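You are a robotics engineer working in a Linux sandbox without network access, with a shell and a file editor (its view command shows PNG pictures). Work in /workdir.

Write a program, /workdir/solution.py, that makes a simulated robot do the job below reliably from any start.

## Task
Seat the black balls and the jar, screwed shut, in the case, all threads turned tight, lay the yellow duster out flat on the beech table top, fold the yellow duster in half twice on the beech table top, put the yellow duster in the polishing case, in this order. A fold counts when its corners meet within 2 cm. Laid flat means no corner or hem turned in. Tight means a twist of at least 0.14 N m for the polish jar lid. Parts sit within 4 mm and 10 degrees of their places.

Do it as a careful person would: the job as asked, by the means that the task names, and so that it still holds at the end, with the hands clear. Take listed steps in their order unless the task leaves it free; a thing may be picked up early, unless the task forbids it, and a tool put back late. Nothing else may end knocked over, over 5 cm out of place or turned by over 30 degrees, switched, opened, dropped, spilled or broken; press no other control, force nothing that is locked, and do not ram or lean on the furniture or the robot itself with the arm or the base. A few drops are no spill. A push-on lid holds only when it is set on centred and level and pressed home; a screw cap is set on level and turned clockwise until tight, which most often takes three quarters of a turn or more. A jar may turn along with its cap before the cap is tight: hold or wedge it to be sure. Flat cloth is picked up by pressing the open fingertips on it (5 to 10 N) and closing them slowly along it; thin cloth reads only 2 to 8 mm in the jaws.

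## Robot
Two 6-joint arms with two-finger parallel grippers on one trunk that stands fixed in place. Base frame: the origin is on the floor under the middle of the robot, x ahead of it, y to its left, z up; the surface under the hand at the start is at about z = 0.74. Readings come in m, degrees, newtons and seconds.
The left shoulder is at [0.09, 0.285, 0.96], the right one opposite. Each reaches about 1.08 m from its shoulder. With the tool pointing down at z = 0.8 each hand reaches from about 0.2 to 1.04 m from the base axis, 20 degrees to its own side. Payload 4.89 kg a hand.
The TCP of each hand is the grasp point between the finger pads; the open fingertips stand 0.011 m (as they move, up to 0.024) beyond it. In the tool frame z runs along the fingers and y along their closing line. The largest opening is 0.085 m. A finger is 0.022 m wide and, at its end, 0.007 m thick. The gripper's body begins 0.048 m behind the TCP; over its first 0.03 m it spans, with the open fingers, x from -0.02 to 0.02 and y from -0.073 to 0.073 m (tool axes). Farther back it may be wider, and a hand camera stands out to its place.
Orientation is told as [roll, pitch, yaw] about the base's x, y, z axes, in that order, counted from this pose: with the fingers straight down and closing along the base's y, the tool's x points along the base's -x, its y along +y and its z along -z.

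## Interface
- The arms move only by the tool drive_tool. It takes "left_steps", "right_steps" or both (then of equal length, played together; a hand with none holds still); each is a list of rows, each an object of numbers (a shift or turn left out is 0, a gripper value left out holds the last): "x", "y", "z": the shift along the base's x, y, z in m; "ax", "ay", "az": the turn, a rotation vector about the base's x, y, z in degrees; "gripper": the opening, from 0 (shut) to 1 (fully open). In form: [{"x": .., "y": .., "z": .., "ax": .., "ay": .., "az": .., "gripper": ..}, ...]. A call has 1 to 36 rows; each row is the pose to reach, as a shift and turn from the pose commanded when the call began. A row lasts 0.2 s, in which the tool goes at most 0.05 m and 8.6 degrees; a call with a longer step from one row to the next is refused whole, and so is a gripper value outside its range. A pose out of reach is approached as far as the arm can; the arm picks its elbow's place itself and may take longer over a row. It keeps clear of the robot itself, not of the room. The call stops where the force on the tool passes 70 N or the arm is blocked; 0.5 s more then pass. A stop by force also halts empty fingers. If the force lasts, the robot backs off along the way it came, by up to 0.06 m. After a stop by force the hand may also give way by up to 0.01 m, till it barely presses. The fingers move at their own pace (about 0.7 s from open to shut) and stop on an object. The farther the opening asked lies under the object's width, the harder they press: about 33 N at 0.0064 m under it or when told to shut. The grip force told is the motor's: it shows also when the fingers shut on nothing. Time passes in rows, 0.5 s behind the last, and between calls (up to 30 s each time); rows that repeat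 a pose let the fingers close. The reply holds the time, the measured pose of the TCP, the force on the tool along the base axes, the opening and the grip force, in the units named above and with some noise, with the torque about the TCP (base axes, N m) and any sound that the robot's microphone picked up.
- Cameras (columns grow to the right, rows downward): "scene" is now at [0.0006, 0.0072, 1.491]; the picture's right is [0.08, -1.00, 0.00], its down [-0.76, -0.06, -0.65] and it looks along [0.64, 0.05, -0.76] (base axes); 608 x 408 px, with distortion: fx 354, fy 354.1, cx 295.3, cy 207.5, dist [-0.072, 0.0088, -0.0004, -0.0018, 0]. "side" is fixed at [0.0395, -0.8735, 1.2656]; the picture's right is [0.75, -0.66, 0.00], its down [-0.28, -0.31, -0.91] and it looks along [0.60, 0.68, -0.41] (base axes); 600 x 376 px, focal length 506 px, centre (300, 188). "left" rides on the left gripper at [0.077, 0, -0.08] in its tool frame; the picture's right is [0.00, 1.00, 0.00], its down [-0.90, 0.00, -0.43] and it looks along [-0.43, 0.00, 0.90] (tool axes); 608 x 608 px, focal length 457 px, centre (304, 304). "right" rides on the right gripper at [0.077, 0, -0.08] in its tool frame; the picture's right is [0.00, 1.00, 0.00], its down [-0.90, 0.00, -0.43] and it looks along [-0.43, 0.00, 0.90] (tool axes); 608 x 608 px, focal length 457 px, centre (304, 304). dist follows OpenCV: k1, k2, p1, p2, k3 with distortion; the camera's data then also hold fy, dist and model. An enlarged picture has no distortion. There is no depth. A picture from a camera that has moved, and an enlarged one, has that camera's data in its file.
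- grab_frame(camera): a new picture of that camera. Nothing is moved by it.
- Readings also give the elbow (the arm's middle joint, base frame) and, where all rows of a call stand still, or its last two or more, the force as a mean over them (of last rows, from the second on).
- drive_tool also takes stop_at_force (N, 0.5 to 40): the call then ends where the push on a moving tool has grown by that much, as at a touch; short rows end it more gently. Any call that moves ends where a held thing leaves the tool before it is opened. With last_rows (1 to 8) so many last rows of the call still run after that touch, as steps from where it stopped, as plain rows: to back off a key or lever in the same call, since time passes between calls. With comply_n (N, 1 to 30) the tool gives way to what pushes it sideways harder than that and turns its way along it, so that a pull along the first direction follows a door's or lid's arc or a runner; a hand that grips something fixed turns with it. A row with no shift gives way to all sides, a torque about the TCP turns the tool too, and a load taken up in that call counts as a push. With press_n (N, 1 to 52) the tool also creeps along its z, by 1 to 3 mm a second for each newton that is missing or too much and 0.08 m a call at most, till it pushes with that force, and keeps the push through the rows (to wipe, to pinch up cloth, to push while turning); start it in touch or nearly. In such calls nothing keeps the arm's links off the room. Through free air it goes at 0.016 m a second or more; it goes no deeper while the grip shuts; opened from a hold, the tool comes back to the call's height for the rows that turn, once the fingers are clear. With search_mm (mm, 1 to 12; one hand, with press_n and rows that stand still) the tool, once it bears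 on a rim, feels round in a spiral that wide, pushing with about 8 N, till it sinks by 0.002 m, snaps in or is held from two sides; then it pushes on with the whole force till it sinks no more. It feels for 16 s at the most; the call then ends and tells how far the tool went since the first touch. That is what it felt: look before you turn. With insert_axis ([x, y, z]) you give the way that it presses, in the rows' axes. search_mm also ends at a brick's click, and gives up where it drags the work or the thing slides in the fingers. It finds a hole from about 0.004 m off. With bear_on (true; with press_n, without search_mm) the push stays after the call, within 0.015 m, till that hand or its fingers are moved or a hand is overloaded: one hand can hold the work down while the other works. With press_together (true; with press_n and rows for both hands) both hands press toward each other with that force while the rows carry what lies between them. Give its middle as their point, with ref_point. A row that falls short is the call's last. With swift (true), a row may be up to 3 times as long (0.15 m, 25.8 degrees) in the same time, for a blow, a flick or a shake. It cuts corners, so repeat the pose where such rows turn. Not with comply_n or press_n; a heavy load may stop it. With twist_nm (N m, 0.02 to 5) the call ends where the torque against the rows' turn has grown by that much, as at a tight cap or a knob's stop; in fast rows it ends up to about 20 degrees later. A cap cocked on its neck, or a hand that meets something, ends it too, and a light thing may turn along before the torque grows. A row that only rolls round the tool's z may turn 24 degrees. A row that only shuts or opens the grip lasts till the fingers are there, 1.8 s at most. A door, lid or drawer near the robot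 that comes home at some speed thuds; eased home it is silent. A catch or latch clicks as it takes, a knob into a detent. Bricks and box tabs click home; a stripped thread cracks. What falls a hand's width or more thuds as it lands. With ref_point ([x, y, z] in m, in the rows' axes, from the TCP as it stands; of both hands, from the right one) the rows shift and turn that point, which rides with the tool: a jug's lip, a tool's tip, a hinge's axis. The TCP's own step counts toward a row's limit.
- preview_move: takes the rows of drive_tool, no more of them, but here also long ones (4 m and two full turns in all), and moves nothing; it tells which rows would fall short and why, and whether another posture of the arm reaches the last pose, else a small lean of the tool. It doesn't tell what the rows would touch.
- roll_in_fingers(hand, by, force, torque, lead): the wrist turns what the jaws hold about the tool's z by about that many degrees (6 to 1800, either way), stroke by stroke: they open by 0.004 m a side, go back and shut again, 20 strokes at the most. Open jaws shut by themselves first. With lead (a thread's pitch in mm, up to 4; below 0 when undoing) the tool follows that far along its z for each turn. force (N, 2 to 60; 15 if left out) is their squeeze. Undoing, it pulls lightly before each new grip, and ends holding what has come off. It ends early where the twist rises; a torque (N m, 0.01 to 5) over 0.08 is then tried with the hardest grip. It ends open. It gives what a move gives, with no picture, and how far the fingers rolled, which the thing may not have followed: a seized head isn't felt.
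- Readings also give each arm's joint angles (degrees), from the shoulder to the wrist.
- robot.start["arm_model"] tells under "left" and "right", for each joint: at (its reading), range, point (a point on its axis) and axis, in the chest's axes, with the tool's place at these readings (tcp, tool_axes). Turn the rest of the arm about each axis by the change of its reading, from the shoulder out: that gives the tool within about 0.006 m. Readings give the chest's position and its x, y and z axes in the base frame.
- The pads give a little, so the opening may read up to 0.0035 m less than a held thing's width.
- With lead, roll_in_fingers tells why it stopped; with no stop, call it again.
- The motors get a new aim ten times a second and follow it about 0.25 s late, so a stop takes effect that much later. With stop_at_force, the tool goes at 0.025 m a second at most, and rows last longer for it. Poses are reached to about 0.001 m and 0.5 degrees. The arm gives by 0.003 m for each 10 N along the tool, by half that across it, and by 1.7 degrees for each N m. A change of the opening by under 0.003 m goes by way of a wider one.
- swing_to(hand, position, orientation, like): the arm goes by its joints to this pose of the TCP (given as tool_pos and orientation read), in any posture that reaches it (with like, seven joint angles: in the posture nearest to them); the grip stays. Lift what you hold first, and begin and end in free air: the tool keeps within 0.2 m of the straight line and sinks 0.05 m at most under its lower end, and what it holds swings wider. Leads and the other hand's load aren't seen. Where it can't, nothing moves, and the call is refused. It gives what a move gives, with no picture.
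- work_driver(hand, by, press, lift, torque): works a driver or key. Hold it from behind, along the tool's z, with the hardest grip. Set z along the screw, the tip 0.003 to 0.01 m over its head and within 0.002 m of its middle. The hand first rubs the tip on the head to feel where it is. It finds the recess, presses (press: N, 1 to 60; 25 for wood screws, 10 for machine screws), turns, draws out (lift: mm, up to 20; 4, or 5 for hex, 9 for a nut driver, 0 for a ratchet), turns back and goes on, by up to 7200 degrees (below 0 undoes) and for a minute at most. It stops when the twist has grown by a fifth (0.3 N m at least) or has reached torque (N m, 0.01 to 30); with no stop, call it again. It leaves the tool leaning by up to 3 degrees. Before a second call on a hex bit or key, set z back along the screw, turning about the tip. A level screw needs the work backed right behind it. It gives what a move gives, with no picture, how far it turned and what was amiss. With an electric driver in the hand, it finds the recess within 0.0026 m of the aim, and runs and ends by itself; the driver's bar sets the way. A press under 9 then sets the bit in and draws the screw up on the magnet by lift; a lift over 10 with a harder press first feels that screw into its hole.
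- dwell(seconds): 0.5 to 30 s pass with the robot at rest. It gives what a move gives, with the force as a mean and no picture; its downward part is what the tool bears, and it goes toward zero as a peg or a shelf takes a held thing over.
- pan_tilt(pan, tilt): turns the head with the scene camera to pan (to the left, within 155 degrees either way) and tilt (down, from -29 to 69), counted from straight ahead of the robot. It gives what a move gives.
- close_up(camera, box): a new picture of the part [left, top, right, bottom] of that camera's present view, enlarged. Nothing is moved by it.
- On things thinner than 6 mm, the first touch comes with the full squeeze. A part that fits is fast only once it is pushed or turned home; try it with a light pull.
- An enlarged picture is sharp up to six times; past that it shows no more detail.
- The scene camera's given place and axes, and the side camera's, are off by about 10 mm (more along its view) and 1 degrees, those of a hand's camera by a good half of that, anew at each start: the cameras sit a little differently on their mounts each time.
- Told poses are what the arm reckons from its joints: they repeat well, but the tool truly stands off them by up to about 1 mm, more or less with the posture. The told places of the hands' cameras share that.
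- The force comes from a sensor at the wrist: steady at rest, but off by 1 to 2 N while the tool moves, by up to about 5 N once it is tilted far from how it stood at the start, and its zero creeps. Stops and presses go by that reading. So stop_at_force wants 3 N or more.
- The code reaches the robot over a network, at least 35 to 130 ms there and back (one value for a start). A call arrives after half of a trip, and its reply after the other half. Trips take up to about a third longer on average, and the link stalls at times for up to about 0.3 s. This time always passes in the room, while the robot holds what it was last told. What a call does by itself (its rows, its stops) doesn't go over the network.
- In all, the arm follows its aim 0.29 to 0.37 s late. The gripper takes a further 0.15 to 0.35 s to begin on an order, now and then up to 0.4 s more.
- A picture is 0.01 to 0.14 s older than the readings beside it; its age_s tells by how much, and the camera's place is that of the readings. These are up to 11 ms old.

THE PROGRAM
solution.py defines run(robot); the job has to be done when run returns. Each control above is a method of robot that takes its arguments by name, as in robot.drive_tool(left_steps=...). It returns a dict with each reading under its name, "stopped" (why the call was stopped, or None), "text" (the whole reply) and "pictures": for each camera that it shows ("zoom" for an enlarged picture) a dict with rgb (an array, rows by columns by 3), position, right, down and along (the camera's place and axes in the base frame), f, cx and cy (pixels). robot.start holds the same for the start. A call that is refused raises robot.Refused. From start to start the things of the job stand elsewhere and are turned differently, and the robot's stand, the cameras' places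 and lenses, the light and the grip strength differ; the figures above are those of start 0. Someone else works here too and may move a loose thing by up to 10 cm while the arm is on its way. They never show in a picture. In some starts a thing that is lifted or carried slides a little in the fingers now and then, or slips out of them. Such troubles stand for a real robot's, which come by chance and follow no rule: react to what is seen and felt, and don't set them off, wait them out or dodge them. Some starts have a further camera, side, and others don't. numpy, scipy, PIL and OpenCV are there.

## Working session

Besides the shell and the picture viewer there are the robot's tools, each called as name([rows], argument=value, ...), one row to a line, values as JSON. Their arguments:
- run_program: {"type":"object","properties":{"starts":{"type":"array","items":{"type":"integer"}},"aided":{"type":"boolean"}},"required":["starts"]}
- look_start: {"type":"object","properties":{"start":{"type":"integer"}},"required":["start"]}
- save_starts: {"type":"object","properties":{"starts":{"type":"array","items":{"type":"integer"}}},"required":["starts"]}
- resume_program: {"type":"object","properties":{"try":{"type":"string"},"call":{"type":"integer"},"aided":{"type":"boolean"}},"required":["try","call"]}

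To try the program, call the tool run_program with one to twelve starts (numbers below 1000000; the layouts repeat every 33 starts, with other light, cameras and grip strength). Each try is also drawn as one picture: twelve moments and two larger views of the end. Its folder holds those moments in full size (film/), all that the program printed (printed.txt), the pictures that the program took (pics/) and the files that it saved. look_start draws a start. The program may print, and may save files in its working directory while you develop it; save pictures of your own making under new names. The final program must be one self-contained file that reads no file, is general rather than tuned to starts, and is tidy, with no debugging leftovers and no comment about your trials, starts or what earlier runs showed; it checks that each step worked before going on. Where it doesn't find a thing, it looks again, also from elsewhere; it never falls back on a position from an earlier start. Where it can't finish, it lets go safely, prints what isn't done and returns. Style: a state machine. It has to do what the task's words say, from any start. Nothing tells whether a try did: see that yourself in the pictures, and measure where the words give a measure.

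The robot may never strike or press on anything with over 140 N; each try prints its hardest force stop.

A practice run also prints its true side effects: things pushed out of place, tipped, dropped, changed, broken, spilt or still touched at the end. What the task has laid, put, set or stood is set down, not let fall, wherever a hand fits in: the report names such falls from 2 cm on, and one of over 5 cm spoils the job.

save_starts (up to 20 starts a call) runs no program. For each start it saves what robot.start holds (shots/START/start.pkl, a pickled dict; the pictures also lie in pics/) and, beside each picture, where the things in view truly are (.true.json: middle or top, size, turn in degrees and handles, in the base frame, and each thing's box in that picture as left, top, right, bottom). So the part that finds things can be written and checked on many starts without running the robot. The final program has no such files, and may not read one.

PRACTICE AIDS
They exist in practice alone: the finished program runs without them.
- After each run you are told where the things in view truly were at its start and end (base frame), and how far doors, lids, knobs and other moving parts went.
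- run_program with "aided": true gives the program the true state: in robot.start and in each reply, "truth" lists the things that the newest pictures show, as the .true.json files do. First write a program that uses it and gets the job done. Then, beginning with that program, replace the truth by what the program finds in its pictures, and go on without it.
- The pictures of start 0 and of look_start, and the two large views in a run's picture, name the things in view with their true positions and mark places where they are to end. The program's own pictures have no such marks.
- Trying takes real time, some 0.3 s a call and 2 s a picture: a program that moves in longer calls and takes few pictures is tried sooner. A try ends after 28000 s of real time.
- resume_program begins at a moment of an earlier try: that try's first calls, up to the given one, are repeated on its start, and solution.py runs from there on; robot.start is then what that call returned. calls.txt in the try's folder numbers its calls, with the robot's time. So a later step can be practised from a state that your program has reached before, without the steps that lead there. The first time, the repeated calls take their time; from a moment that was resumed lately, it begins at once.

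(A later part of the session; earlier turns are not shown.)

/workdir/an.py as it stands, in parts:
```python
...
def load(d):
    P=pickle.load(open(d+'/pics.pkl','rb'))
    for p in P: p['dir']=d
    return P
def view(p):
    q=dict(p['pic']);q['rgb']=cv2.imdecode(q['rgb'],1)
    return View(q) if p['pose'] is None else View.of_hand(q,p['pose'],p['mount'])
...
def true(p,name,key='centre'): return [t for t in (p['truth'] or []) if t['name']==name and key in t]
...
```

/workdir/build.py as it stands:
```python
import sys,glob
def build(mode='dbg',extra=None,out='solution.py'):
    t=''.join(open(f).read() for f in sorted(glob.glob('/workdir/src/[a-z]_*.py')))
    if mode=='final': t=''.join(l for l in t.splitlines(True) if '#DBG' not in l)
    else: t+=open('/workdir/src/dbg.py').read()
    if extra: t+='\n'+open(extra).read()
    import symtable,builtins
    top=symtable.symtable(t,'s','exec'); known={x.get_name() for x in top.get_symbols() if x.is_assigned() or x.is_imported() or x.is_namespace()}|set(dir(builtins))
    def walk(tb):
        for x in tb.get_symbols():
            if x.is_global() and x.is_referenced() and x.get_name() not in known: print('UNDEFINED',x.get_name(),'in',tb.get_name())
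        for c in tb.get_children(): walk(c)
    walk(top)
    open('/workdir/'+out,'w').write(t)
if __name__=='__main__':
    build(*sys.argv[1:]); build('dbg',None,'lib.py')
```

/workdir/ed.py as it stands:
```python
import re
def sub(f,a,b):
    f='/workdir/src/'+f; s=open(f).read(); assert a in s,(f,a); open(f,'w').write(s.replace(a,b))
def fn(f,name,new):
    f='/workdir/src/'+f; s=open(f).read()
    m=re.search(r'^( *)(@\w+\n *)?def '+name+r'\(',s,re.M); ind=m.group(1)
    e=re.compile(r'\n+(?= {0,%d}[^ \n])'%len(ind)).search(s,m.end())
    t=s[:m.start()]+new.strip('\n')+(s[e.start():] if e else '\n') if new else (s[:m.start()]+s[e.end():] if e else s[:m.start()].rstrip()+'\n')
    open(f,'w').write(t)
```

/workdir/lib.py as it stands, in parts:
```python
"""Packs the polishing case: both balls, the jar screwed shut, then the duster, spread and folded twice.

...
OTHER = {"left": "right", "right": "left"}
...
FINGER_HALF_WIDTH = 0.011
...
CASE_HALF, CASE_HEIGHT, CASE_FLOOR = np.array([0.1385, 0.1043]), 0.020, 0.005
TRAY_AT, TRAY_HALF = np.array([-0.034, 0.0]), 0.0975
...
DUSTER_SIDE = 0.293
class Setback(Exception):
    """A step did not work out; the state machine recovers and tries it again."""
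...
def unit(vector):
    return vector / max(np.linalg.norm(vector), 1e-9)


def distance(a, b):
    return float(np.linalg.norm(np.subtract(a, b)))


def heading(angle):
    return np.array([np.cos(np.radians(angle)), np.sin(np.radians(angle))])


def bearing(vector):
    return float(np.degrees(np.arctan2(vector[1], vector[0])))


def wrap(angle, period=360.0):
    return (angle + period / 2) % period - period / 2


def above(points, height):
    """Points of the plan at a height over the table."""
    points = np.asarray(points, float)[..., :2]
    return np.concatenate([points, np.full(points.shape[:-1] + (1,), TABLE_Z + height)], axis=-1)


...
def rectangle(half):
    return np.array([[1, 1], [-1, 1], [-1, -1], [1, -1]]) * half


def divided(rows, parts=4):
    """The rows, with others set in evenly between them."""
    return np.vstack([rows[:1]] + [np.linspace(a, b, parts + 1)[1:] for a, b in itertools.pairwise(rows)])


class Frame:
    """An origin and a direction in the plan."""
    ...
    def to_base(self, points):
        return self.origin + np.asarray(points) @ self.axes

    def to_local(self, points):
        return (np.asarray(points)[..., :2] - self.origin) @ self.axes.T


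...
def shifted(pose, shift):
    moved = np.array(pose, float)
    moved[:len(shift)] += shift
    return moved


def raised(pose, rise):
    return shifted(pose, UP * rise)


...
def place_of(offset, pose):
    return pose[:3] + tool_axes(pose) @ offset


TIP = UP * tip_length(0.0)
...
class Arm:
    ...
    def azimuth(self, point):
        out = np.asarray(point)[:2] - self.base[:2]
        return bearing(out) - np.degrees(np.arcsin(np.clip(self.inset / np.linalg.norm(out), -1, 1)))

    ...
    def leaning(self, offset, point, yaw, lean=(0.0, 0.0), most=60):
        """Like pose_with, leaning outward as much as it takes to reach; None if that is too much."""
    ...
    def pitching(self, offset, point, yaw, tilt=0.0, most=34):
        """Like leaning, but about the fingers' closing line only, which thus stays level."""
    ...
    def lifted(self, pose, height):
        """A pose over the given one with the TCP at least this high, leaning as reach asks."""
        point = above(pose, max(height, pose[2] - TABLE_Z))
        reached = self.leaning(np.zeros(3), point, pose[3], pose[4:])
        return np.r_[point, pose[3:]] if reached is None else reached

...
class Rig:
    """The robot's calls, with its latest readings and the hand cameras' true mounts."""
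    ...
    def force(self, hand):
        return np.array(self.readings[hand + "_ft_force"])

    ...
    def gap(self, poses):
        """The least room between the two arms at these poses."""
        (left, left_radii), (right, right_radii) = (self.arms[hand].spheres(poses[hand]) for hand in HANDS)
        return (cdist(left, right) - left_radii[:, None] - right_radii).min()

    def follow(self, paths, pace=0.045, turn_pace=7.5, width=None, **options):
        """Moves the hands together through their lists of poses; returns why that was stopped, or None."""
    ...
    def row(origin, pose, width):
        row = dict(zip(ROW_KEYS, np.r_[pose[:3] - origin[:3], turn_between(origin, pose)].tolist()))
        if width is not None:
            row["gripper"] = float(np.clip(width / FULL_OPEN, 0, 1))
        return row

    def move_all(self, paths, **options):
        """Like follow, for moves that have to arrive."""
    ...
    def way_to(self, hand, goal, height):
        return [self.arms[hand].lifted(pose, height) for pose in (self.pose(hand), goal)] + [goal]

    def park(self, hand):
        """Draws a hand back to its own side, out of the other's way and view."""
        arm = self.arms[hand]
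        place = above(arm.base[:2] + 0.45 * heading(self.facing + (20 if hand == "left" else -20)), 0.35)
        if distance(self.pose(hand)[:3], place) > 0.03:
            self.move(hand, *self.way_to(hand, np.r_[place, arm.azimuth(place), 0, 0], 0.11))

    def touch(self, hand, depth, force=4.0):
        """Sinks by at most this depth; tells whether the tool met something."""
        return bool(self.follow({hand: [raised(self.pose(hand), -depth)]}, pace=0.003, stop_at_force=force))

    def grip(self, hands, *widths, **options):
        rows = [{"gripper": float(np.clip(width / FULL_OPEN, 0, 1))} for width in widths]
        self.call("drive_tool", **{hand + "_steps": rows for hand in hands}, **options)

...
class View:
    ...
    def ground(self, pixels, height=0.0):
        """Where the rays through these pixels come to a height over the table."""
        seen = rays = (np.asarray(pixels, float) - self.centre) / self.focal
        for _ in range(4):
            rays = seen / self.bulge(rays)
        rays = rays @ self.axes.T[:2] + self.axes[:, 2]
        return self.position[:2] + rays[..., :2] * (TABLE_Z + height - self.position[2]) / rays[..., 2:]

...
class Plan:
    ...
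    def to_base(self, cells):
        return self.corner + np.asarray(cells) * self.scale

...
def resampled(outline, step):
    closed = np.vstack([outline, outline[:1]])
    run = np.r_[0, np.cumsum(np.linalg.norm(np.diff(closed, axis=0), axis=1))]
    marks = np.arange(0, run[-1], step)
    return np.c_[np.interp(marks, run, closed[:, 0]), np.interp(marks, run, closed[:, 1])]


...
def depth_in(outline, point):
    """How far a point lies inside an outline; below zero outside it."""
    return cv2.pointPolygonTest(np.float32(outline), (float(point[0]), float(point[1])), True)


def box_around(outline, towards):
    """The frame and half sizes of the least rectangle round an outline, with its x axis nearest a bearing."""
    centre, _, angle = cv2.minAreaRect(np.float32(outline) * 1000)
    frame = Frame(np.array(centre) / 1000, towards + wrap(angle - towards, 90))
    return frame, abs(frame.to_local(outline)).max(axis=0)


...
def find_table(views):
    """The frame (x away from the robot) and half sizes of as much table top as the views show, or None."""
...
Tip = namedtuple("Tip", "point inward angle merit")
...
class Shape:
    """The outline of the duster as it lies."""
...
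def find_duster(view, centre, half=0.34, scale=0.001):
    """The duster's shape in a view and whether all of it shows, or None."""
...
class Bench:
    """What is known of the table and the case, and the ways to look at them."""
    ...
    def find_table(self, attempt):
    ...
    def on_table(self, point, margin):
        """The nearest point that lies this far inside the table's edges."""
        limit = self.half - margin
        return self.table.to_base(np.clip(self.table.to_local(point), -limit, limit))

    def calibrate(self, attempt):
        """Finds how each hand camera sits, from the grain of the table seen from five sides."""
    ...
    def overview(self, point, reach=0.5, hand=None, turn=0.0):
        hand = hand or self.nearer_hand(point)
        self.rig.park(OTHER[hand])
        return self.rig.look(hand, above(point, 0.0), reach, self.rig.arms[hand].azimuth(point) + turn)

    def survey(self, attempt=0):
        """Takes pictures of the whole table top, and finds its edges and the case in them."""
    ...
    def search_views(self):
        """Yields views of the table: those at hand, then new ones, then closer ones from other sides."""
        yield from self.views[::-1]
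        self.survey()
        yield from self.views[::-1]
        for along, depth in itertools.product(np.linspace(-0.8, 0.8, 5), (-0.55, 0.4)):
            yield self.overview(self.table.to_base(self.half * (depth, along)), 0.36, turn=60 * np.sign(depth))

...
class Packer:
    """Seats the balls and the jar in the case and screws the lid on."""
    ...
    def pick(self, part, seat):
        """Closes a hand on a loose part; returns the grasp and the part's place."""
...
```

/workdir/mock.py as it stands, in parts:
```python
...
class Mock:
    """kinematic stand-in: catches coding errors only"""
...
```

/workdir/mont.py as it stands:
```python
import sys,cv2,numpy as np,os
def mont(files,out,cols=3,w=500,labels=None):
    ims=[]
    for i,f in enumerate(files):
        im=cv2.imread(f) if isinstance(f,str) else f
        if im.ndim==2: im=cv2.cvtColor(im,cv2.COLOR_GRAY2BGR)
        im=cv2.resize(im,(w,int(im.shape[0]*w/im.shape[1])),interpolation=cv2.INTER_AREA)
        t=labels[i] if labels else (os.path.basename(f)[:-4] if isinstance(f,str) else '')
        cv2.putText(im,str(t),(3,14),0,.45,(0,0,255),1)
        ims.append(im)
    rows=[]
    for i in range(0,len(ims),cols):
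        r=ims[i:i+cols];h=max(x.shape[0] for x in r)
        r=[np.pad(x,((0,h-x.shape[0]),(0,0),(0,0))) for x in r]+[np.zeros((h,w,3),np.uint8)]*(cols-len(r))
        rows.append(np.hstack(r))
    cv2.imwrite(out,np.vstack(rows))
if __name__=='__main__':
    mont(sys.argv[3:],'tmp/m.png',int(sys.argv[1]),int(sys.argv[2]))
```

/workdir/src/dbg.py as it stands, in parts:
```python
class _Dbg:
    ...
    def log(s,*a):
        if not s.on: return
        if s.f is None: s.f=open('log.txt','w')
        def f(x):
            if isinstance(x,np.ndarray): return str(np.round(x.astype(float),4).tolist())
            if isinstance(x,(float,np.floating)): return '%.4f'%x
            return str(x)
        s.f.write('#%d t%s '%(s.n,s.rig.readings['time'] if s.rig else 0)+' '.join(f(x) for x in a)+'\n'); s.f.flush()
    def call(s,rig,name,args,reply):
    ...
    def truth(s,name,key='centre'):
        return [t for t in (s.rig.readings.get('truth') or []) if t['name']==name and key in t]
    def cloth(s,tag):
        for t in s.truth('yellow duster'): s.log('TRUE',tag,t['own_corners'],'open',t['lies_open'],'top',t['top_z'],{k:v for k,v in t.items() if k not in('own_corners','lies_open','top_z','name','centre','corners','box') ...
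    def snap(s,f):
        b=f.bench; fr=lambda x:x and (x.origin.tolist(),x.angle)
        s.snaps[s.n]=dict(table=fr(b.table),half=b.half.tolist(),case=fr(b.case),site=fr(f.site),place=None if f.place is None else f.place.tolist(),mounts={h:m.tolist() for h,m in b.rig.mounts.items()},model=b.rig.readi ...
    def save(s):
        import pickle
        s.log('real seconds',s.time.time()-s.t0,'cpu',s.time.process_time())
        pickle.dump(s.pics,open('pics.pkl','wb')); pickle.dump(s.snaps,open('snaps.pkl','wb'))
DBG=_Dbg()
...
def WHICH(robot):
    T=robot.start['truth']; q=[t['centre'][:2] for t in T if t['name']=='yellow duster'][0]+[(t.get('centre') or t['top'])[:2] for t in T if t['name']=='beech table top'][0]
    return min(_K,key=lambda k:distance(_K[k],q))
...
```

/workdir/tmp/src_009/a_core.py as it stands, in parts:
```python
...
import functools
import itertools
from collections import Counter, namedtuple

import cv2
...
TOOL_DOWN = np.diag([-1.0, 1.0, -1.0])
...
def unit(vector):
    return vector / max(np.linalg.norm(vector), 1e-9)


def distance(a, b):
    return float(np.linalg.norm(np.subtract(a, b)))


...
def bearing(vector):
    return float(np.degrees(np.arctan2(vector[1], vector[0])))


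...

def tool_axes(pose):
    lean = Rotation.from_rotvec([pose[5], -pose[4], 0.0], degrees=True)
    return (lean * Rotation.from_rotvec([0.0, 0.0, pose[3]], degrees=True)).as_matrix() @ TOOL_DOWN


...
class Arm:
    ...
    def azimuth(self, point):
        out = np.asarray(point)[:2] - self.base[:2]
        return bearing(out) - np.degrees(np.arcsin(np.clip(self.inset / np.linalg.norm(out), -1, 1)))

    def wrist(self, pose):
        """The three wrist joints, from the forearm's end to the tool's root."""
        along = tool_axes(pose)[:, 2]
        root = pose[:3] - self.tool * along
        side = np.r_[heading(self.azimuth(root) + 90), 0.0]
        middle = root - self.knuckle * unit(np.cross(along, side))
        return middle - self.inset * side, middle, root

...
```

View /workdir/tmp/m.png

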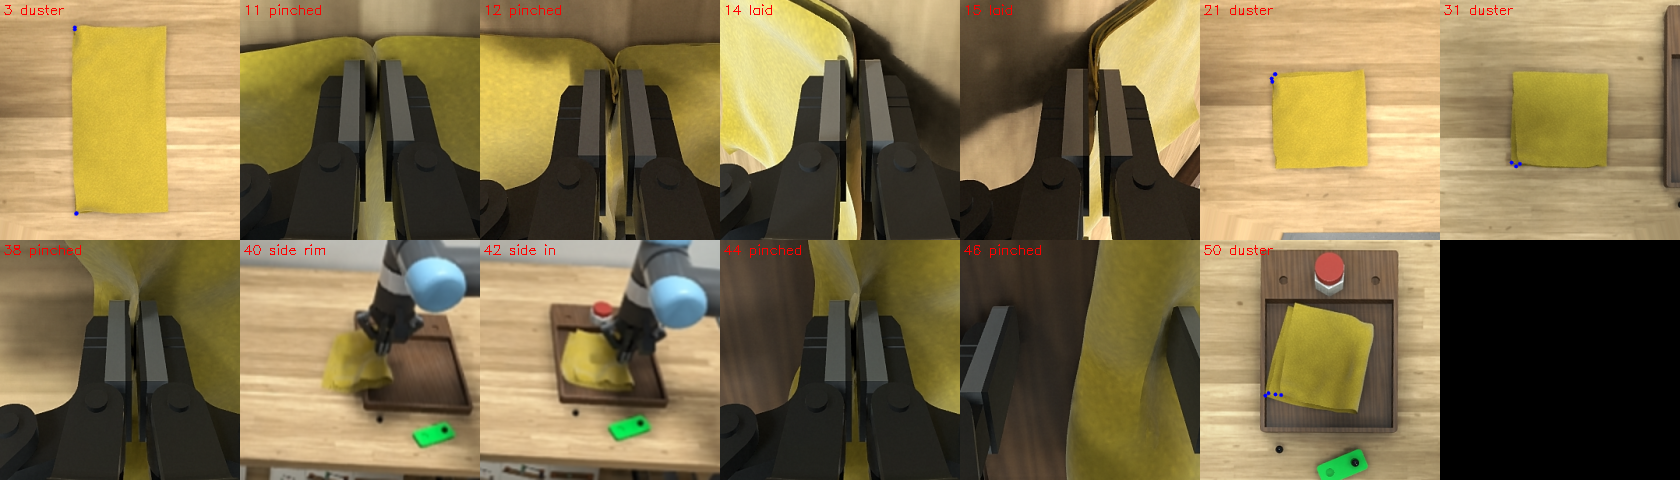

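```bash
cd /workdir; cp -r src tmp/src_021; python3 - <<'E'
from an import *
R=[]
for s in range(33):
    T=[t for f in glob.glob(f'shots/{s}/pics/*.true.json') for t in json.load(open(f))['things']]
    g=lambda n,k='centre':[t for t in T if t['name']==n and k in t][0]
    try:
        tb=g('beech table top','top'); c=g('polishing case'); ct=g('polishing case','top')
        ang=[v for k,v in tb.items() if 'turn' in k or 'yaw' in k][0]
        F=Frame(tb['top'][:2],ang-90); C=Frame(c['centre'][:2],bearing(np.subtract(c['centre'],ct['top'])))
        R.append((s,*F.to_local(C.origin),round(C.angle-F.angle),*C.to_local(g('ball rest')['centre'])))
    except IndexError: print('?',s)
R=np.array(R); print(R.min(0).round(3),R.max(0).round(3)); print([(int(r[0]),round(r[4],2),round(r[5],2)) for r in R.tolist() if r[5]>0.05])
E
cat > src/h_fold.py <<'E'


# ---------------------------------------------------------------- handling cloth

# A hold sets the open fingers astride a point and closes them along a bearing, while the hand drifts that way.
# It then takes the point through its stops: rows of x, y, height over the table, turn, and lean in x and y.
Hold = namedtuple("Hold", "point closing drift stops")
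Move = namedtuple("Move", "cost routes")
PINCH_FORCE, STROKE_FORCE = 9, 4
P = dict(prepress=True, stretch=False, mode="normal", normal=0.014, lateral=0.014, width=0.04, anchored=1, release="iron", tilt=47, stow=0.06, foldw=0.05)


def stop(point, height, turn=0.0, lean=(0.0, 0.0)):
    return np.r_[point, height, turn, lean]


def cheapest(moves):
    return min(filter(None, moves), key=lambda move: move.cost, default=None)


class Fingers:
    """Plans and makes the moves of one or both hands on cloth."""

    def __init__(self, rig):
        self.rig = rig

    def postures(self, hand, hold, slack, tilts):
        """The poses in which a hand can begin a hold, each with its cost and the tilt that it keeps."""
        arm, postures = self.rig.arms[hand], []
        azimuths = [arm.azimuth(point) for point in (hold.point, hold.stops[-1])]
        for turn, side, tilt in itertools.product(range(-slack, slack + 1, 15), (90, -90), tilts):
            yaw = azimuths[0] + wrap(hold.closing + side + turn - azimuths[0])
            wound = max(abs(yaw - azimuths[0]), abs(yaw + hold.stops[-1][3] - azimuths[1]))
            pose = arm.pitching(TIP, above(hold.point, 0.0), yaw, tilt) if wound < 155 else None
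            if pose is not None:
                postures.append((abs(turn) / 25 + np.linalg.norm(pose[4:]) / 20 + (wound / 140) ** 3, pose, tilt))
        return postures

    def route(self, hand, hold, first, tilt):
        """A hold's poses: open, closed, and through its stops; None if one is out of reach."""
        line = heading(first[3] + 90)
        drift = hold.drift * np.sign(line @ heading(hold.closing))
        poses = [first, shifted(first, drift * line)]
        for x, y, height, turn, *lean in divided(hold.stops):
            yaw = first[3] + turn
            point = above((x, y) + drift * heading(yaw + 90), height)
            pose = self.rig.arms[hand].leaning(TIP, point, yaw, lean + tilt * heading(yaw), 76)
            if pose is None or np.linalg.norm(pose[4:]) > 50 + 60 * height:
                return None
            poses.append(pose)
        return [raised(pose, FINGER_HALF_WIDTH * np.sin(np.radians(np.linalg.norm(pose[4:])))) for pose in poses]

    def plan(self, holds, slack=0):
        """The cheapest move that gives one or two holds to the hands, or None."""
        tilts = (0,) if len(holds) == 1 else (0, 10, -10, 20, -20)
        postures = {(hand, index): self.postures(hand, hold, slack, tilts)
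                    for hand in HANDS for index, hold in enumerate(holds)}

        @functools.cache
        def route(hand, index, choice):
            return self.route(hand, holds[index], *postures[hand, index][choice][1:])

        def best(hands):
            options = [[(posture[0], hand, index, choice) for choice, posture in enumerate(postures[hand, index])]
                       for index, hand in enumerate(hands)]
            for picks in sorted(itertools.product(*options), key=lambda picks: sum(pick[0] for pick in picks))[:250]:
                routes = {pick[1]: route(*pick[1:]) for pick in picks}
                if all(routes.values()) and (len(holds) == 1 or all(
                        self.rig.gap(dict(zip(routes, poses))) > 0.02 for poses in zip(*routes.values()))):
                    leans = [distance(poses[-1][4:], hold.stops[-1][4:]) for poses, hold in zip(routes.values(), holds)]
                    return Move(sum(pick[0] for pick in picks) + sum(leans) / 30, routes)
            return None

        return cheapest(map(best, itertools.permutations(HANDS, len(holds))))

    def hover(self, poses, width, height=0.12):
        """Brings the hands over these poses."""
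        rig = self.rig
        goals = {hand: rig.arms[hand].lifted(pose, height) for hand, pose in poses.items()}
        if len(goals) == 1:
            rig.park(OTHER[next(iter(goals))])
        elif any(rig.gap(dict(zip(HANDS, both))) < 0.015
                 for both in zip(*(np.linspace(rig.pose(hand), goals[hand], 12) for hand in HANDS))):
            for hand in HANDS:
                rig.park(hand)
        rig.move_all({hand: rig.way_to(hand, goal, height) for hand, goal in goals.items()}, width=width)

    def press(self, hands, force):
        for hand in hands:
            self.rig.touch(hand, 0.035)
        if P["prepress"]:
            self.rig.call("drive_tool", **{hand + "_steps": [{"z": 0.0}] * 5 for hand in hands}, press_n=force)

    def land(self, move, width, force):
        """Presses the fingertips on the cloth where a move begins."""
        poses = {hand: route[0] for hand, route in move.routes.items()}
        self.hover(poses, width)
        self.rig.move_all({hand: [raised(pose, 0.04), raised(pose, 0.014)] for hand, pose in poses.items()}, pace=0.025)
        self.press(poses, force)

    def rub(self, shifts, widths, force):
        """Takes the pressed fingertips slowly from one opening to another while the hands shift."""
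        shares, steps = np.r_[np.linspace(0, 1, 12), 1], {}
        for hand, shift in shifts.items():
            pose = self.rig.pose(hand)
            steps[hand + "_steps"] = [self.rig.row(pose, shifted(pose, late * shift), np.interp(share, (0, 1), widths))
                                      for late, share in itertools.pairwise(shares)]
        self.rig.call("drive_tool", **steps, press_n=force)

    def begin(self, move, widths, force):
        self.land(move, widths[0], force)
        self.rub({hand: route[1] - route[0] for hand, route in move.routes.items()}, widths, force)
        self.rig.follow({hand: [raised(self.rig.pose(hand), 0.007)] for hand in move.routes}, pace=0.002)

    def pinch(self, move, width):
        self.begin(move, (width, 0.0), PINCH_FORCE if P["prepress"] else 7)
        for hand in move.routes: self.rig.view(hand); DBG.pics[-1]["tag"] = "pinched"  #DBG
        DBG.note(widths=[self.rig.width(hand) for hand in move.routes], first=[r[0] for r in move.routes.values()], last=[r[-1] for r in move.routes.values()])  #DBG
        if not self.holds(move.routes):
            raise Setback("the fingers have no hold of the duster")

    def holds(self, hands):
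        return all(self.rig.width(hand) > 0.0007 for hand in hands)

    def carry(self, move, first=2, last=None):
        self.rig.move_all({hand: route[first:last] for hand, route in move.routes.items()}, pace=0.025)
        DBG.note(widths2=[self.rig.width(hand) for hand in move.routes])  #DBG

    def outward(self, hand, centre):
        """The way along the fingers' closing line that leads away from a point."""
        pose = self.rig.pose(hand)
        line = heading(pose[3] + 90)
        return line * np.sign(line @ (place_of(TIP, pose)[:2] - centre))

    def withdraw(self, hands):
        rig = self.rig
        rig.follow({hand: [rig.arms[hand].lifted(rig.pose(hand), 0.1)] for hand in hands}, pace=0.02)

    def brush_off(self, hands, centre):
        """Opens the fingers a little and draws them outward just over the table, which lays the held part down."""
        rig = self.rig
        rig.grip(hands, 0.016)
        rig.follow({hand: [rig.arms[hand].lifted(shifted(rig.pose(hand), 0.045 * self.outward(hand, centre)), 0)]
                    for hand in hands}, pace=0.012)
        self.withdraw(hands)

    def unpinch(self, hands, centre, width, anchored=1, pull=0.0):
        """Presses the fingers down and opens them, which draws the pinched fold flat."""
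        self.press(hands, STROKE_FORCE + 1)
        self.rub({hand: anchored * self.outward(hand, centre) * width / 2 + pull for hand in hands}, (0.004, width + 0.004), STROKE_FORCE + 1)
        self.withdraw(hands)


# ---------------------------------------------------------------- spreading, folding and stowing

class Folder:
    """Spreads, folds and stows the duster."""

    def __init__(self, bench):
        self.bench, self.rig, self.fingers = bench, bench.rig, Fingers(bench.rig)
        self.site = self.place = self.spine = None
        self.tried = []

    def choose_site(self):
        """The place and direction for spreading the duster that both hands reach best."""
        bench, half = self.bench, DUSTER_SIDE / 2
        case = bench.case.to_base(rectangle(CASE_HALF))
        choices = []
        for depth, along, turn in itertools.product(np.arange(0.19, 0.32, 0.02), np.arange(-0.5, 0.5, 0.02),
                                                    (0, 90, -90)):
            site = Frame(bench.table.to_base([depth - bench.half[0], along]), bench.table.angle + turn)
            apart = -depth_in(case, site.origin)
            if abs(along) < bench.half[1] - 0.23 and apart > half + (0.12 if turn else 0.06):
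                reach = max(distance(corner, self.rig.arms[hand].base[:2]) for corner, hand
                            in zip(site.to_base(rectangle(half)), ("left", "left", "right", "right")))
                room = min(apart, 0.27) + min(depth, 0.22)
                choices.append((max(reach, 0.86) - 0.3 * room + 0.01 * reach + abs(site.angle) / 1000, site))
        return min(choices, key=lambda choice: choice[0])[1]

    def see(self):
        """The duster's shape, from a view of all of it."""
        bench = self.bench
        wide = (find_duster(view, view.ground(view.centre), 0.5, 0.002) for view in bench.search_views())
        known = [] if self.place is None else [self.place]
        for place in itertools.chain(known, (shape.centre for shape in wide if shape)):
            for _ in range(3):
                shape = find_duster(bench.overview(place), place)
                if shape is None or shape.whole and distance(shape.centre, place) < 0.08:
                    break
                place = shape.centre
            if shape:
                self.place = shape.centre
                DBG.cloth("seen"); DBG.log("shape", shape.centre, shape.cover, shape.whole); DBG.pics[-1]["tag"] = "duster"; DBG.seen = DBG.pics[-1]; DBG.snap(self)  #DBG
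                return shape
        raise Setback("the duster is not in sight")

    def draw_out(self, tip):
        """Hangs the duster from one tip and trails it over the site, which bares its other corners."""
        table, middle = self.bench.table, self.site.origin
        way = table.axes[1] * np.sign(table.axes[1] @ (middle - self.bench.case.origin))
        stops = [stop((tip.point + self.place) / 2, 0.25)] + [stop(middle + along * way, height) for along, height in (
            (0, 0.44), (-0.16, 0.44), (-0.16, 0.40), (0.20, 0.035), (0.25, 0.004))]
        move = self.fingers.plan([Hold(tip.point + 0.017 * tip.inward, bearing(tip.inward), 0.02, stops)], slack=75)
        if move:
            DBG.note(op="single", picks=[tip.point])  #DBG
            self.tried.append(tip.point)
            self.fingers.pinch(move, 0.04)
            self.fingers.carry(move)
            self.place, self.tried = middle + 0.06 * way, []
            self.fingers.brush_off(move.routes, middle)
        return bool(move)

    def hang_plan(self, tips, sense):
        """A move that lifts the duster by two tips and trails it onto the site, along or against its direction."""
        site, (a, b) = self.site, tips
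        first = Frame((a.point + b.point) / 2, site.angle + wrap(bearing(a.point - b.point) + 90 - site.angle, 180))
        swing, body = site.angle - first.angle, np.sign(first.to_local(self.place)[0]) * first.axes[0]
        way, holds = sense * site.axes[0], []
        flips = sense * (body @ first.axes[0]) > 0
        for tip in tips:
            between = unit(first.origin - tip.point)
            hand_of = np.sign(wrap(bearing(body) - bearing(between)))
            corner = Frame(tip.point, bearing(tip.inward) + 45 * hand_of)
            point = corner.to_base([P["normal"], -hand_of * P["lateral"]])
            off = dict(normal=0, diagonal=-45, hem=-90, across=45)[P["mode"]] * hand_of
            closing = corner.angle + off if off else bearing(body)
            twist = wrap(-2 * off, 180) * flips
            aside = site.axes[1] * first.to_local(point)[1] * 0.995
            back = 0.012 * (P["release"] == "back") * (way * np.cos(np.radians(off)) + unit(aside) * abs(np.sin(np.radians(off))))
            end = DUSTER_SIDE / 2 - 0.02
            stops = [stop(point + 0.02 * body, 0.04), stop(point + (self.place - first.origin) / 2, 0.22)]
            stops += [stop(site.origin + aside + along * way - k * back, height, swing + twist) for along, height, k in (
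                (-0.2, 0.36, 0), (-0.2, 0.30, 0), (end - 0.045, 0.04, 0), (end, 0.018 if back.any() else 0.004, 0), (end, 0.004, 1))]
            holds.append(Hold(point, closing, P["anchored"] * P["width"] / 2, stops))
        move = self.fingers.plan(holds, slack=45)
        if move: DBG.flips[id(move.routes)] = flips  #DBG
        return move and Move(move.cost + 0.3 * sense, move.routes)

    def lay_out(self, tips):
        move = cheapest(self.hang_plan(tips, sense) for sense in (-1, 1))
        if move:
            DBG.note(op="pair", picks=[tip.point for tip in tips], merits=[tip.merit for tip in tips], flips=DBG.flips[id(move.routes)])  #DBG
            self.tried += [tip.point for tip in tips]
            self.fingers.pinch(move, P["width"])
            self.fingers.carry(move, last=11)
            lack = DUSTER_SIDE - 0.005 - distance(tips[0].point, tips[1].point)
            if P["stretch"] and lack > 0.01:
                poses = {hand: self.rig.pose(hand) for hand in HANDS}
                out = {hand: unit(place_of(TIP, poses[hand]) - place_of(TIP, poses[OTHER[hand]])) for hand in HANDS}
                why = self.rig.follow({hand: [shifted(poses[hand], out[hand] * lack / 2)] for hand in HANDS}, pace=0.002, stop_at_force=3)
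                gain = distance(self.rig.pose("left")[:3], poses["left"][:3])
                DBG.note(stretch=(lack, 2 * gain, why, [self.rig.force(hand) for hand in HANDS]))  #DBG
                for hand in HANDS:
                    move.routes[hand] = [shifted(pose, out[hand] * (gain - 0.004 * bool(why))) for pose in move.routes[hand]]
            self.fingers.carry(move, first=11)
            self.place, self.tried = self.site.origin, []
            for hand in move.routes: self.rig.view(hand); DBG.pics[-1]["tag"] = "laid"  #DBG
            if P["release"] == "iron":
                self.fingers.brush_off(move.routes, self.place)
            else:
                way = unit(sum(self.rig.pose(hand)[:2] for hand in HANDS) / 2 - self.place)
                self.fingers.unpinch(move.routes, self.place, P["width"], P["anchored"], 0.012 * way)
        return bool(move)

    def spread(self, shape):
        """Opens the duster further, by two corners if two show, else by one tip."""
        tips, pairs = [], []
        for tip in shape.tips():
            misses = sum(distance(tip.point, point) < 0.03 for point in self.tried)
            tips.append(tip._replace(merit=tip.merit - 0.25 * misses, point=tip.point + 0.008 * misses * tip.inward))
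        for a, b in itertools.combinations(tips, 2) if shape.cover > 0.28 else ():
            span = distance(a.point, b.point)
            across = Frame(a.point, bearing(b.point - a.point)).to_local(shape.outline)[:, 1]
            if 0.15 < span < 0.315:
                pairs.append((a.merit + b.merit + 3 * min(span, 0.28) - 12 * min(across.max(), -across.min()), a, b))
        for merit, *pair in sorted(pairs, key=lambda pair: -pair[0])[:4]:
            if merit > 0.7 and self.lay_out(pair):
                return
        for tip in sorted(tips, key=lambda tip: -tip.merit - 6 * distance(tip.point, shape.centre)):
            if self.draw_out(tip):
                return
        raise Setback("no tip of the duster is in reach")

    def smooth(self, corner, inward, reach):
        """Pins the cloth with one finger this far inside a corner, and strokes it outward with the other."""
        pin, width = corner + reach * inward, min(reach + 0.01, 0.08)
        move = self.fingers.plan([Hold(pin, bearing(-inward), width / 2, [stop(pin, 0.02)])], slack=45)
        if move:
            self.fingers.begin(move, (0.003, width), STROKE_FORCE)
            self.fingers.withdraw(move.routes)

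    def fold_plan(self, corners):
        """A move that lifts a cloth by its midline and trails it down double, toward its first two corners."""
        ends = (corners[:2] + corners[:1:-1]) / 2
        line = unit(ends[1] - ends[0])
        way = heading(bearing(line) - 90)
        goal = self.bench.on_table(self.site.origin, 0.19)
        shift = goal + 0.055 * way - ends.mean(axis=0)
        holds = []
        for point in (ends[0] + 0.017 * line, ends[1] - 0.017 * line):
            stops = [stop(point, 0.06), stop(point, 0.165)] + [
                stop(point + shift - back * way, height, lean=-tilt * P["tilt"] * way) for back, height, tilt in (
                    (0.165, 0.165, 0), (0.165, 0.135, 0), (0.075, 0.088, 0.7), (0.025, 0.024, 1), (0, 0.004, 1))]
            holds.append(Hold(point, bearing(way), 0.0, stops))
        return self.fingers.plan(holds), way, goal

    def fold(self, shape):
        """Folds the duster in half, across its length if it has one."""
        corners = [np.roll(shape.corners(), turn, axis=0) for turn in range(4)]
        plans = [self.fold_plan(c) for c in corners if distance(c[0], c[1]) < 1.4 * distance(c[1], c[2])]
        move, way, goal = min((plan for plan in plans if plan[0]), key=lambda plan: plan[0].cost, default=(None,) * 3)
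        if move is None:
            raise Setback("the duster lies out of reach for a fold")
        DBG.note(op="fold", way=way, picks=[place_of(TIP, r[0])[:2] for r in move.routes.values()])  #DBG
        self.fingers.pinch(move, P["foldw"])
        self.fingers.carry(move)
        self.place, self.spine = goal, bearing(way)
        for hand in move.routes: self.rig.view(hand); DBG.pics[-1]["tag"] = "laid"  #DBG
        self.rig.follow({hand: [raised(self.rig.pose(hand), 0.003)] for hand in HANDS})
        self.fingers.brush_off(move.routes, goal)

    def slide(self, box, goal):
        """Slides the folded duster from one frame to another under the pressed, open fingertips."""
        turn = wrap(goal.angle - box.angle)
        stops = [stop(box.origin, 0), stop(goal.origin, 0, turn)]
        move = self.fingers.plan([Hold(box.origin, box.angle, 0.0, stops)], slack=90)
        if move is None:
            raise Setback("the duster lies out of reach")
        DBG.note(op="slide")  #DBG
        self.fingers.land(move, 0.08, STROKE_FORCE + 1)
        (hand, route), = move.routes.items()
        self.rig.follow({hand: [shifted(self.rig.pose(hand), route[-1] - route[0])]}, pace=0.01, turn_pace=5,
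                        press_n=STROKE_FORCE + 1)
        self.place, self.spine = goal.origin, self.spine + turn
        self.fingers.withdraw([hand])

    def drag_in(self, box, half):
        """Pinches the folded duster along its spine and draws it low over the rim into the tray."""
        tray, way, width = self.bench.case.to_base(TRAY_AT), box.axes[0], P["stow"]
        ahead = half[0] - 0.006 - width / 2
        point, end = box.origin + ahead * way, tray + (ahead + 0.01) * way
        stops = [stop(point + 0.015 * way, 0.055), stop(tray - 0.05 * way, 0.055), stop(end - 0.02 * way, 0.03),
                 stop(end, 0.018)]
        move = self.fingers.plan([Hold(point, bearing(-way), width / 2, stops)])
        if move is None:
            raise Setback("the duster lies out of reach")
        DBG.note(op="drag")  #DBG
        self.fingers.pinch(move, width)
        self.fingers.carry(move)
        self.place = tray
        self.fingers.unpinch(move.routes, tray - way, width)
E
cat >> src/dbg.py <<'E'
DBG.seen={}; DBG.flips={}
def _note(**k): DBG.seen.update(k); DBG.log('NOTE',*[x for a,b in k.items() for x in (a,np.array(b) if isinstance(b,list) else b)])
DBG.note=_note
E
cat > exp/e14.py <<'E'
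V=dict(E=dict(prepress=False),F={},S=dict(normal=.010,width=.03),G=dict(normal=.025,width=.036,release='back'),
  H=dict(mode='diagonal',normal=.022,lateral=.022,width=.036,release='back'),X=dict(mode='across',normal=.018,lateral=.018,width=.036,anchored=0,release='press'),
  Y=dict(mode='hem',lateral=.026,width=.036,release='back'))
def run(robot):
    rig=Rig(robot); DBG.rig=rig; DBG.on=True; b=Bench(rig); p=Packer(b); f=Folder(b); S=WHICH(robot); P0=dict(P); rng=np.random.default_rng(S)
    def free():
        for h in HANDS:
            if rig.pose(h)[2]<0.9 or rig.width(h)<0.02:
                rig.grip([h],min(rig.width(h)+.025,.085)); rig.follow({h:[raised(rig.pose(h),.05)]})
    def tr(g):
        try: return g()
        except (Setback,robot.Refused) as e: DBG.log('SETBACK',e); DBG.note(setback=str(e)); free()
    def see(t):
        sh=f.see(); DBG.pics[-1]['step']=t; return sh
    try:
        b.find_table(0); b.calibrate(0); DBG.tag='survey'; b.survey(); DBG.tag=''
        for g in (p.seat_balls,p.seat_jar,p.screw_lid):
            for i in range(6):
                if tr(g): break
            else: print('FAILED',g.__name__)
        f.site=f.choose_site(); order=list(rng.permutation(list(V)))*3; smoothed=True
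        for i in range(17):
            sh=see('s%d'%i); t=DBG.truth('yellow duster')[0]; K=np.array(t['own_corners']); P.update(P0)
            flat=t['lies_open']>=0.96 and np.linalg.norm(K-np.roll(K,1,0),axis=1).min()>0.275
            if sh.cover>0.88 and not smoothed:
                smoothed=True; todo=[c for c in sh.corners() if -depth_in(sh.outline,c)>0.008 or K[cdist([c],K[:,:2]).argmin(),2]>0.748]
                if todo:
                    DBG.note(op='smooth',picks=todo)
                    for c in todo: tr(lambda:f.smooth(c,unit(sh.centre-c),max(0.06,0.02-2*depth_in(sh.outline,c))))
                    continue
            if flat and i>=10: break
            v=order.pop(); P.update(V[v]); P['stretch']=bool(rng.integers(2)); DBG.note(variant=v); smoothed=False
            tr(lambda:f.spread(sh))
        else: return
        P['tilt']=[0,47,25][S%3]; P['stow']=[0.05,0.065][S%2]; DBG.log('NOTE',P)
        tr(lambda:f.fold(sh)); sh=see('f1'); tr(lambda:f.fold(sh)); sh=see('f2')
        tray=b.case.to_base(TRAY_AT); w=-b.case.axes[1]
        tr(lambda:f.slide(box_around(sh.outline,f.spine)[0],Frame(tray-0.22*w,bearing(w)))); sh=see('f3')
        tr(lambda:f.drag_in(*box_around(sh.outline,f.spine))); see('in')
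    finally: DBG.save()
E
python3 build.py dbg exp/e14.py; cat mock.py tmp/d.py
```

```text
? 3
? 10
? 13
[ 0.    -0.03  -0.315  0.    -0.206 -0.083] [ 3.20e+01 -3.00e-02 -3.15e-01  0.00e+00 -1.92e-01 -2.10e-02]
[]
import pickle,numpy as np,sys
from scipy.spatial.transform import Rotation as R
class Mock:
    """kinematic stand-in: catches coding errors only"""
    class Refused(Exception): pass
    def __init__(s,n):
        s.start=pickle.load(open(f'/workdir/shots/{n}/start.pkl','rb')); s.r={k:v for k,v in s.start.items() if k!='pictures'}
    def rep(s): return dict(s.r,stopped=None,text='')
    def dwell(s,seconds): s.r['time']+=seconds+.5; return s.rep()
    def grab_frame(s,camera): return dict(pictures={camera:s.start['pictures'][camera]},text='')
    def drive_tool(s,**k):
        import json; json.dumps(k)
        for h in('left','right'):
            rows=k.get(h+'_steps')
            if not rows: continue
            A=np.array([[r.get(c,0) for c in('x','y','z','ax','ay','az')] for r in [{}]+rows]); n=len(rows); assert n<=36
            assert np.linalg.norm(np.diff(A[:,:3],axis=0),axis=1).max()<.05
            Q=R.from_rotvec(A[:,3:],degrees=True); assert np.degrees((Q[1:]*Q[:-1].inv()).magnitude()).max()<8.6
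            s.r[h+'_tool_pos']=list(s.r[h+'_tool_pos']+A[-1,:3]); s.r[h+'_orientation']=list((Q[-1]*R.from_euler('xyz',s.r[h+'_orientation'],degrees=True)).as_euler('xyz',degrees=True))
            if 'gripper' in rows[-1]: s.r[h+'_width']=max(.002,rows[-1]['gripper']*.085)
        s.r['time']+=.2*n+.7
        return s.rep()
from an import *
from mock import Mock
import time
for s,tb,cs in((0,((.743,.08),0),(.713,-.235)),(20,((.893,.13),0),(.863,-.185)),(31,((.943,.13),0),(.913,-.185)),(10,((.688,-.504),-45),(.42,-.682)),(17,((.643,.03),0),(.613,-.285))):
    rig=Rig(Mock(s));b=Bench(rig);f=Folder(b);b.table=Frame(*tb);b.half=np.array([.287,.595]);b.case=Frame(cs,tb[1]);rig.facing=tb[1]
    f.site=f.choose_site();f.place=f.site.origin;C=f.site.to_base(rectangle(.146));print(s,f.site.origin,f.site.angle)
    t=time.time()
    for k in range(4):
        c=np.roll(C,k,0);q=f.fold_plan(c,2);r=f.spread_plan([Tip(x,unit(f.place-x),90,1) for x in c[:2]])
        print('  fold',q and (round(q[0][0],2),q[2].round(1),[(h,p[0][3:].round(),p[-1][3:].round()) for h,p in q[0][1].items()]),'spread',r and (round(r[0][0],2),r[1].round(1)))
        if q: f.perform(q[0],.03,f.place,q[2]);f.smooth(q[1],q[2])
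    print(time.time()-t)
```

```bash
cd /workdir; cat > tmp/d.py <<'E'
from an import *
from mock import Mock
import time
exec(open('exp/e14.py').read().split('def run')[0]); P0=dict(P)
for s,tb,cs in((0,((.743,.08),0),(.713,-.235)),(31,((.943,.13),0),(.913,-.185)),(10,((.688,-.504),-45),(.444,-.705)),(17,((.643,.03),0),(.613,-.285))):
    rig=Rig(Mock(s));b=Bench(rig);f=Folder(b);b.table=Frame(*tb);b.half=np.array([.287,.595]);b.case=Frame(cs,tb[1]);rig.facing=tb[1]
    f.site=f.choose_site();f.place=f.site.origin;C=f.site.to_base(rectangle(.146));print(s,f.site.origin,f.site.angle)
    t=time.time()
    for v in V if s==0 else 'E':
      P.update(P0);P.update(V[v]);o=[]
      for k in range(4):
        c=np.roll(C,k,0);tips=[Tip(x,unit(f.place-x),90,1) for x in c[:2]]
        for sense in(-1,1):
            r=f.hang_plan(tips,sense)
            o.append(r and (round(r.cost,1).item(),*[round(1000*distance(*[place_of(TIP,q[i]) for q in r.routes.values()])) for i in(0,1,-1)]))
        f.lay_out(tips)
      print(v,o)
    f.draw_out(tips[0]); f.smooth(C[0],unit(f.place-C[0]),.06)
    for half in((.146,.146),(.146,.073),(.073,.146)):
        C=f.site.to_base(rectangle(np.array(half)));print(half,[(q[0] and round(q[0].cost,1).item(),q[1].round().tolist()) for c in (np.roll(C,k,0) for k in range(4)) if distance(c[0],c[1])<1.4*distance(c[1],c[2]) for q in [f.fold_plan(c)]])
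        f.fold(Shape(resampled(C,.001)))
    tray=b.case.to_base(TRAY_AT); w=-b.case.axes[1]; G=Frame(tray-0.22*w,bearing(w))
    f.slide(Frame(f.place,f.spine),G); f.drag_in(G,(.073,.073))
    print(time.time()-t)
E
python3 - < tmp/d.py
```

```text
0 [0.666 0.14 ] 0.0
E [(0.9, 264, 264, 263), (1.5, 264, 264, 263), (0.1, 264, 264, 263), (0.7, 264, 264, 263), (0.9, 264, 264, 263), (1.5, 264, 264, 263), (0.0, 264, 264, 263), (0.7, 264, 264, 263)]
F [(0.9, 264, 264, 263), (1.5, 264, 264, 263), (0.1, 264, 264, 263), (0.7, 264, 264, 263), (0.9, 264, 264, 263), (1.5, 264, 264, 263), (0.0, 264, 264, 263), (0.7, 264, 264, 263)]
S [(0.9, 264, 264, 263), (1.5, 264, 264, 263), (0.1, 264, 264, 263), (0.7, 264, 264, 263), (0.9, 264, 264, 263), (1.5, 264, 264, 263), (0.0, 264, 264, 263), (0.7, 264, 264, 263)]
G [(0.9, 264, 264, 263), (1.5, 264, 264, 263), (0.1, 264, 264, 263), (0.7, 264, 264, 263), (0.9, 264, 264, 263), (1.5, 264, 264, 263), (0.0, 264, 264, 263), (0.7, 264, 264, 263)]
H [(1.4, 248, 226, 208), (1.2, 248, 223, 231), (0.7, 248, 223, 231), (0.3, 248, 223, 204), (1.6, 248, 223, 231), (2.7, 248, 223, 204), (-0.1, 248, 223, 204), (0.8, 248, 223, 231)]
X [(1.7, 256, 256, 255), (1.4, 256, 256, 255), (0.3, 256, 256, 255), (0.4, 256, 256, 255), (0.6, 256, 256, 255), (1.7, 256, 256, 255), (-0.3, 256, 256, 255), (1.3, 256, 256, 255)]
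Y [(2.5, 240, 204, 179), (3.7, 240, 204, 179), (-0.3, 240, 204, 179), (0.3, 240, 204, 179), (2.9, 240, 204, 179), (3.5, 240, 204, 179), (-0.3, 240, 204, 179), (0.3, 240, 204, 179)]
(0.146, 0.146) [(0.4, [0.0, 1.0]), (0.9, [1.0, 0.0]), (0.0, [0.0, -1.0]), (0.4, [-1.0, -0.0])]
(0.146, 0.073) [(1.9, [1.0, 0.0]), (1.1, [-1.0, -0.0])]
(0.073, 0.146) [(None, [0.0, 1.0]), (None, [0.0, -1.0])]Traceback (most recent call last):
  File "<stdin>", line 21, in <module>
  File "/workdir/lib.py", line 1376, in fold
    raise Setback("the duster lies out of reach for a fold")
lib.Setback: the duster lies out of reach for a fold
```

```bash
cd /workdir; python3 - <<'E'
from ed import *
sub('h_fold.py','''        first = Frame((a.point + b.point) / 2, site.angle + wrap(bearing(a.point - b.point) + 90 - site.angle, 180))
        swing, body = site.angle - first.angle, np.sign(first.to_local(self.place)[0]) * first.axes[0]
        way, holds = sense * site.axes[0], []
        flips = sense * (body @ first.axes[0]) > 0
''','''        body = heading(bearing(a.point - b.point) + 90)
        body *= np.sign(body @ (self.place - a.point))
        first, way, holds = Frame((a.point + b.point) / 2, bearing(body)), sense * site.axes[0], []
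        swing = wrap(bearing(way if flips else -way) - first.angle)
        if abs(swing) > 120:
            return None
''')
sub('h_fold.py','def hang_plan(self, tips, sense):','def hang_plan(self, tips, sense, flips):')
sub('h_fold.py','''            twist = wrap(-2 * off, 180) * flips
            aside = site.axes[1] * first''','''            aside = heading(first.angle + swing + 90) * first''')
sub('h_fold.py','swing + twist','swing')
sub('h_fold.py','move.cost + 0.3 * sense,','move.cost + 0.3 * sense + 3 * (flips != P["flip"]),')
sub('h_fold.py','self.hang_plan(tips, sense) for sense in (-1, 1))','self.hang_plan(tips, sense, flips) for sense in (-1, 1) for flips in (False, True))')
sub('h_fold.py','P = dict(','P = dict(flip=False, ')
sub('h_fold.py','key=lambda plan: plan[0].cost, default','key=lambda plan: plan[0].cost + 3 * abs(plan[1] @ unit(self.place)), default')
s=open('exp/e14.py').read().replace("DBG.note(variant=v)","P['flip']=v in 'EFS' and rng.random()<.35; DBG.note(variant=v)"); open('exp/e14.py','w').write(s)
s=open('tmp/d.py').read().replace("hang_plan(tips,sense)","hang_plan(tips,sense,False)").replace("        f.fold(Sh","        if half[0]>.1: f.fold(Sh").replace("for v in V if s==0 else 'E'","for v in 'HX'"); open('tmp/d.py','w').write(s)
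E
python3 build.py dbg exp/e14.py; python3 - < tmp/d.py
```

```text
0 [0.666 0.14 ] 0.0
H [(1.4, 248, 226, 208), (4.1, 248, 218, 199), None, (0.3, 248, 223, 204), (1.5, 248, 223, 204), (2.7, 248, 223, 204), (-0.1, 248, 223, 204), None]
X [(1.7, 256, 256, 255), (2.4, 256, 256, 255), None, (0.4, 256, 256, 255), (1.2, 256, 256, 255), (1.7, 256, 256, 255), (-0.3, 256, 256, 255), None]
(0.146, 0.146) [(0.4, [0.0, 1.0]), (0.9, [1.0, 0.0]), (0.0, [0.0, -1.0]), (0.4, [-1.0, -0.0])]
(0.146, 0.073) [(1.9, [1.0, 0.0]), (1.1, [-1.0, -0.0])]
(0.073, 0.146) [(None, [0.0, 1.0]), (None, [0.0, -1.0])]
54.09467792510986
31 [0.846 0.13 ] 0.0
H [None, None, None, (2.4, 248, 223, 204), None, None, (1.2, 248, 220, 202), None]
X [None, None, None, (4.3, 256, 256, 255), None, (3.7, 256, 256, 255), (-0.3, 256, 256, 255), None]
(0.146, 0.146) [(2.3, [0.0, 1.0]), (3.3, [1.0, 0.0]), (None, [0.0, -1.0]), (0.4, [-1.0, -0.0])]
(0.146, 0.073) [(4.0, [1.0, 0.0]), (1.1, [-1.0, -0.0])]
(0.073, 0.146) [(None, [0.0, 1.0]), (None, [0.0, -1.0])]
58.829439640045166
10 [ 0.71840559 -0.33641569] 45.0
H [(1.9, 248, 223, 204), None, None, (0.6, 248, 223, 204), None, None, (0.6, 248, 223, 204), None]
X [(0.3, 256, 256, 255), None, None, (0.4, 256, 256, 255), None, None, (-0.1, 256, 256, 255), None]
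(0.146, 0.146) [(None, [-1.0, 1.0]), (0.4, [1.0, 1.0]), (None, [1.0, -1.0]), (0.1, [-1.0, -1.0])]
(0.146, 0.073) [(3.3, [1.0, 1.0]), (None, [-1.0, -1.0])]
(0.073, 0.146) [(None, [-1.0, 1.0]), (None, [1.0, -1.0])]
24.47766399383545
17 [0.586 0.09 ] 0.0
H [(1.0, 248, 223, 204), (1.5, 248, 223, 204), None, (0.3, 248, 223, 204), (1.4, 248, 223, 204), (1.8, 248, 223, 204), (-0.1, 248, 223, 204), None]
X [(1.6, 256, 256, 255), (1.3, 256, 256, 255), None, (0.4, 256, 256, 255), (0.4, 256, 256, 255), (1.7, 256, 256, 255), (-0.3, 256, 256, 255), None]
(0.146, 0.146) [(0.0, [0.0, 1.0]), (0.3, [1.0, 0.0]), (0.0, [0.0, -1.0]), (0.3, [-1.0, -0.0])]
(0.146, 0.073) [(1.1, [1.0, 0.0]), (1.1, [-1.0, -0.0])]
(0.073, 0.146) [(3.6, [0.0, 1.0]), (None, [0.0, -1.0])]
35.252257347106934
```

```bash
cd /workdir; python3 - <<'E'
from ed import *
fn('a_core.py','tool_axes','''def rotation(vector):
    return cv2.Rodrigues(np.radians(vector))[0]


def tool_axes(pose):
    return rotation([pose[5], -pose[4], 0.0]) @ rotation([0.0, 0.0, pose[3]]) @ TOOL_DOWN''')
sub('a_core.py','''        side = np.r_[heading(self.azimuth(root) + 90), 0.0]
        middle = root - self.knuckle * unit(np.cross(along, side))
        return middle - self.inset * side, middle, root''','''        x, y = heading(self.azimuth(root) + 90)
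        middle = root - self.knuckle * unit(np.array([-along[2] * y, along[2] * x, along[0] * y - along[1] * x]))
        return middle - (self.inset * x, self.inset * y, 0.0), middle, root''')
sub('a_core.py','np.arcsin(np.clip(self.inset / np.linalg.norm(out), -1, 1))','math.asin(self.inset / max(math.hypot(*out), abs(self.inset)))')
sub('a_core.py','import itertools\n','import itertools\nimport math\n')
sub('a_core.py','float(np.degrees(np.arctan2(vector[1], vector[0])))','math.degrees(math.atan2(vector[1], vector[0]))')
sub('a_core.py','float(np.linalg.norm(np.subtract(a, b)))','math.dist(a, b)')
sub('a_core.py','max(np.linalg.norm(vector), 1e-9)','max(math.hypot(*vector), 1e-9)')
E
python3 build.py dbg exp/e14.py; python3 - < tmp/d.py | head -7
```

```text
0 [0.666 0.14 ] 0.0
H [(1.4, 248, 226, 208), (4.1, 248, 218, 199), None, (0.3, 248, 223, 204), (1.5, 248, 223, 204), (2.7, 248, 223, 204), (-0.1, 248, 223, 204), None]
X [(1.7, 256, 256, 255), (2.4, 256, 256, 255), None, (0.4, 256, 256, 255), (1.2, 256, 256, 255), (1.7, 256, 256, 255), (-0.3, 256, 256, 255), None]
(0.146, 0.146) [(0.4, [0.0, 1.0]), (0.9, [1.0, 0.0]), (0.0, [0.0, -1.0]), (0.4, [-1.0, -0.0])]
(0.146, 0.073) [(1.9, [1.0, 0.0]), (1.1, [-1.0, -0.0])]
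(0.073, 0.146) [(None, [0.0, 1.0]), (None, [0.0, -1.0])]
42.613476514816284
```

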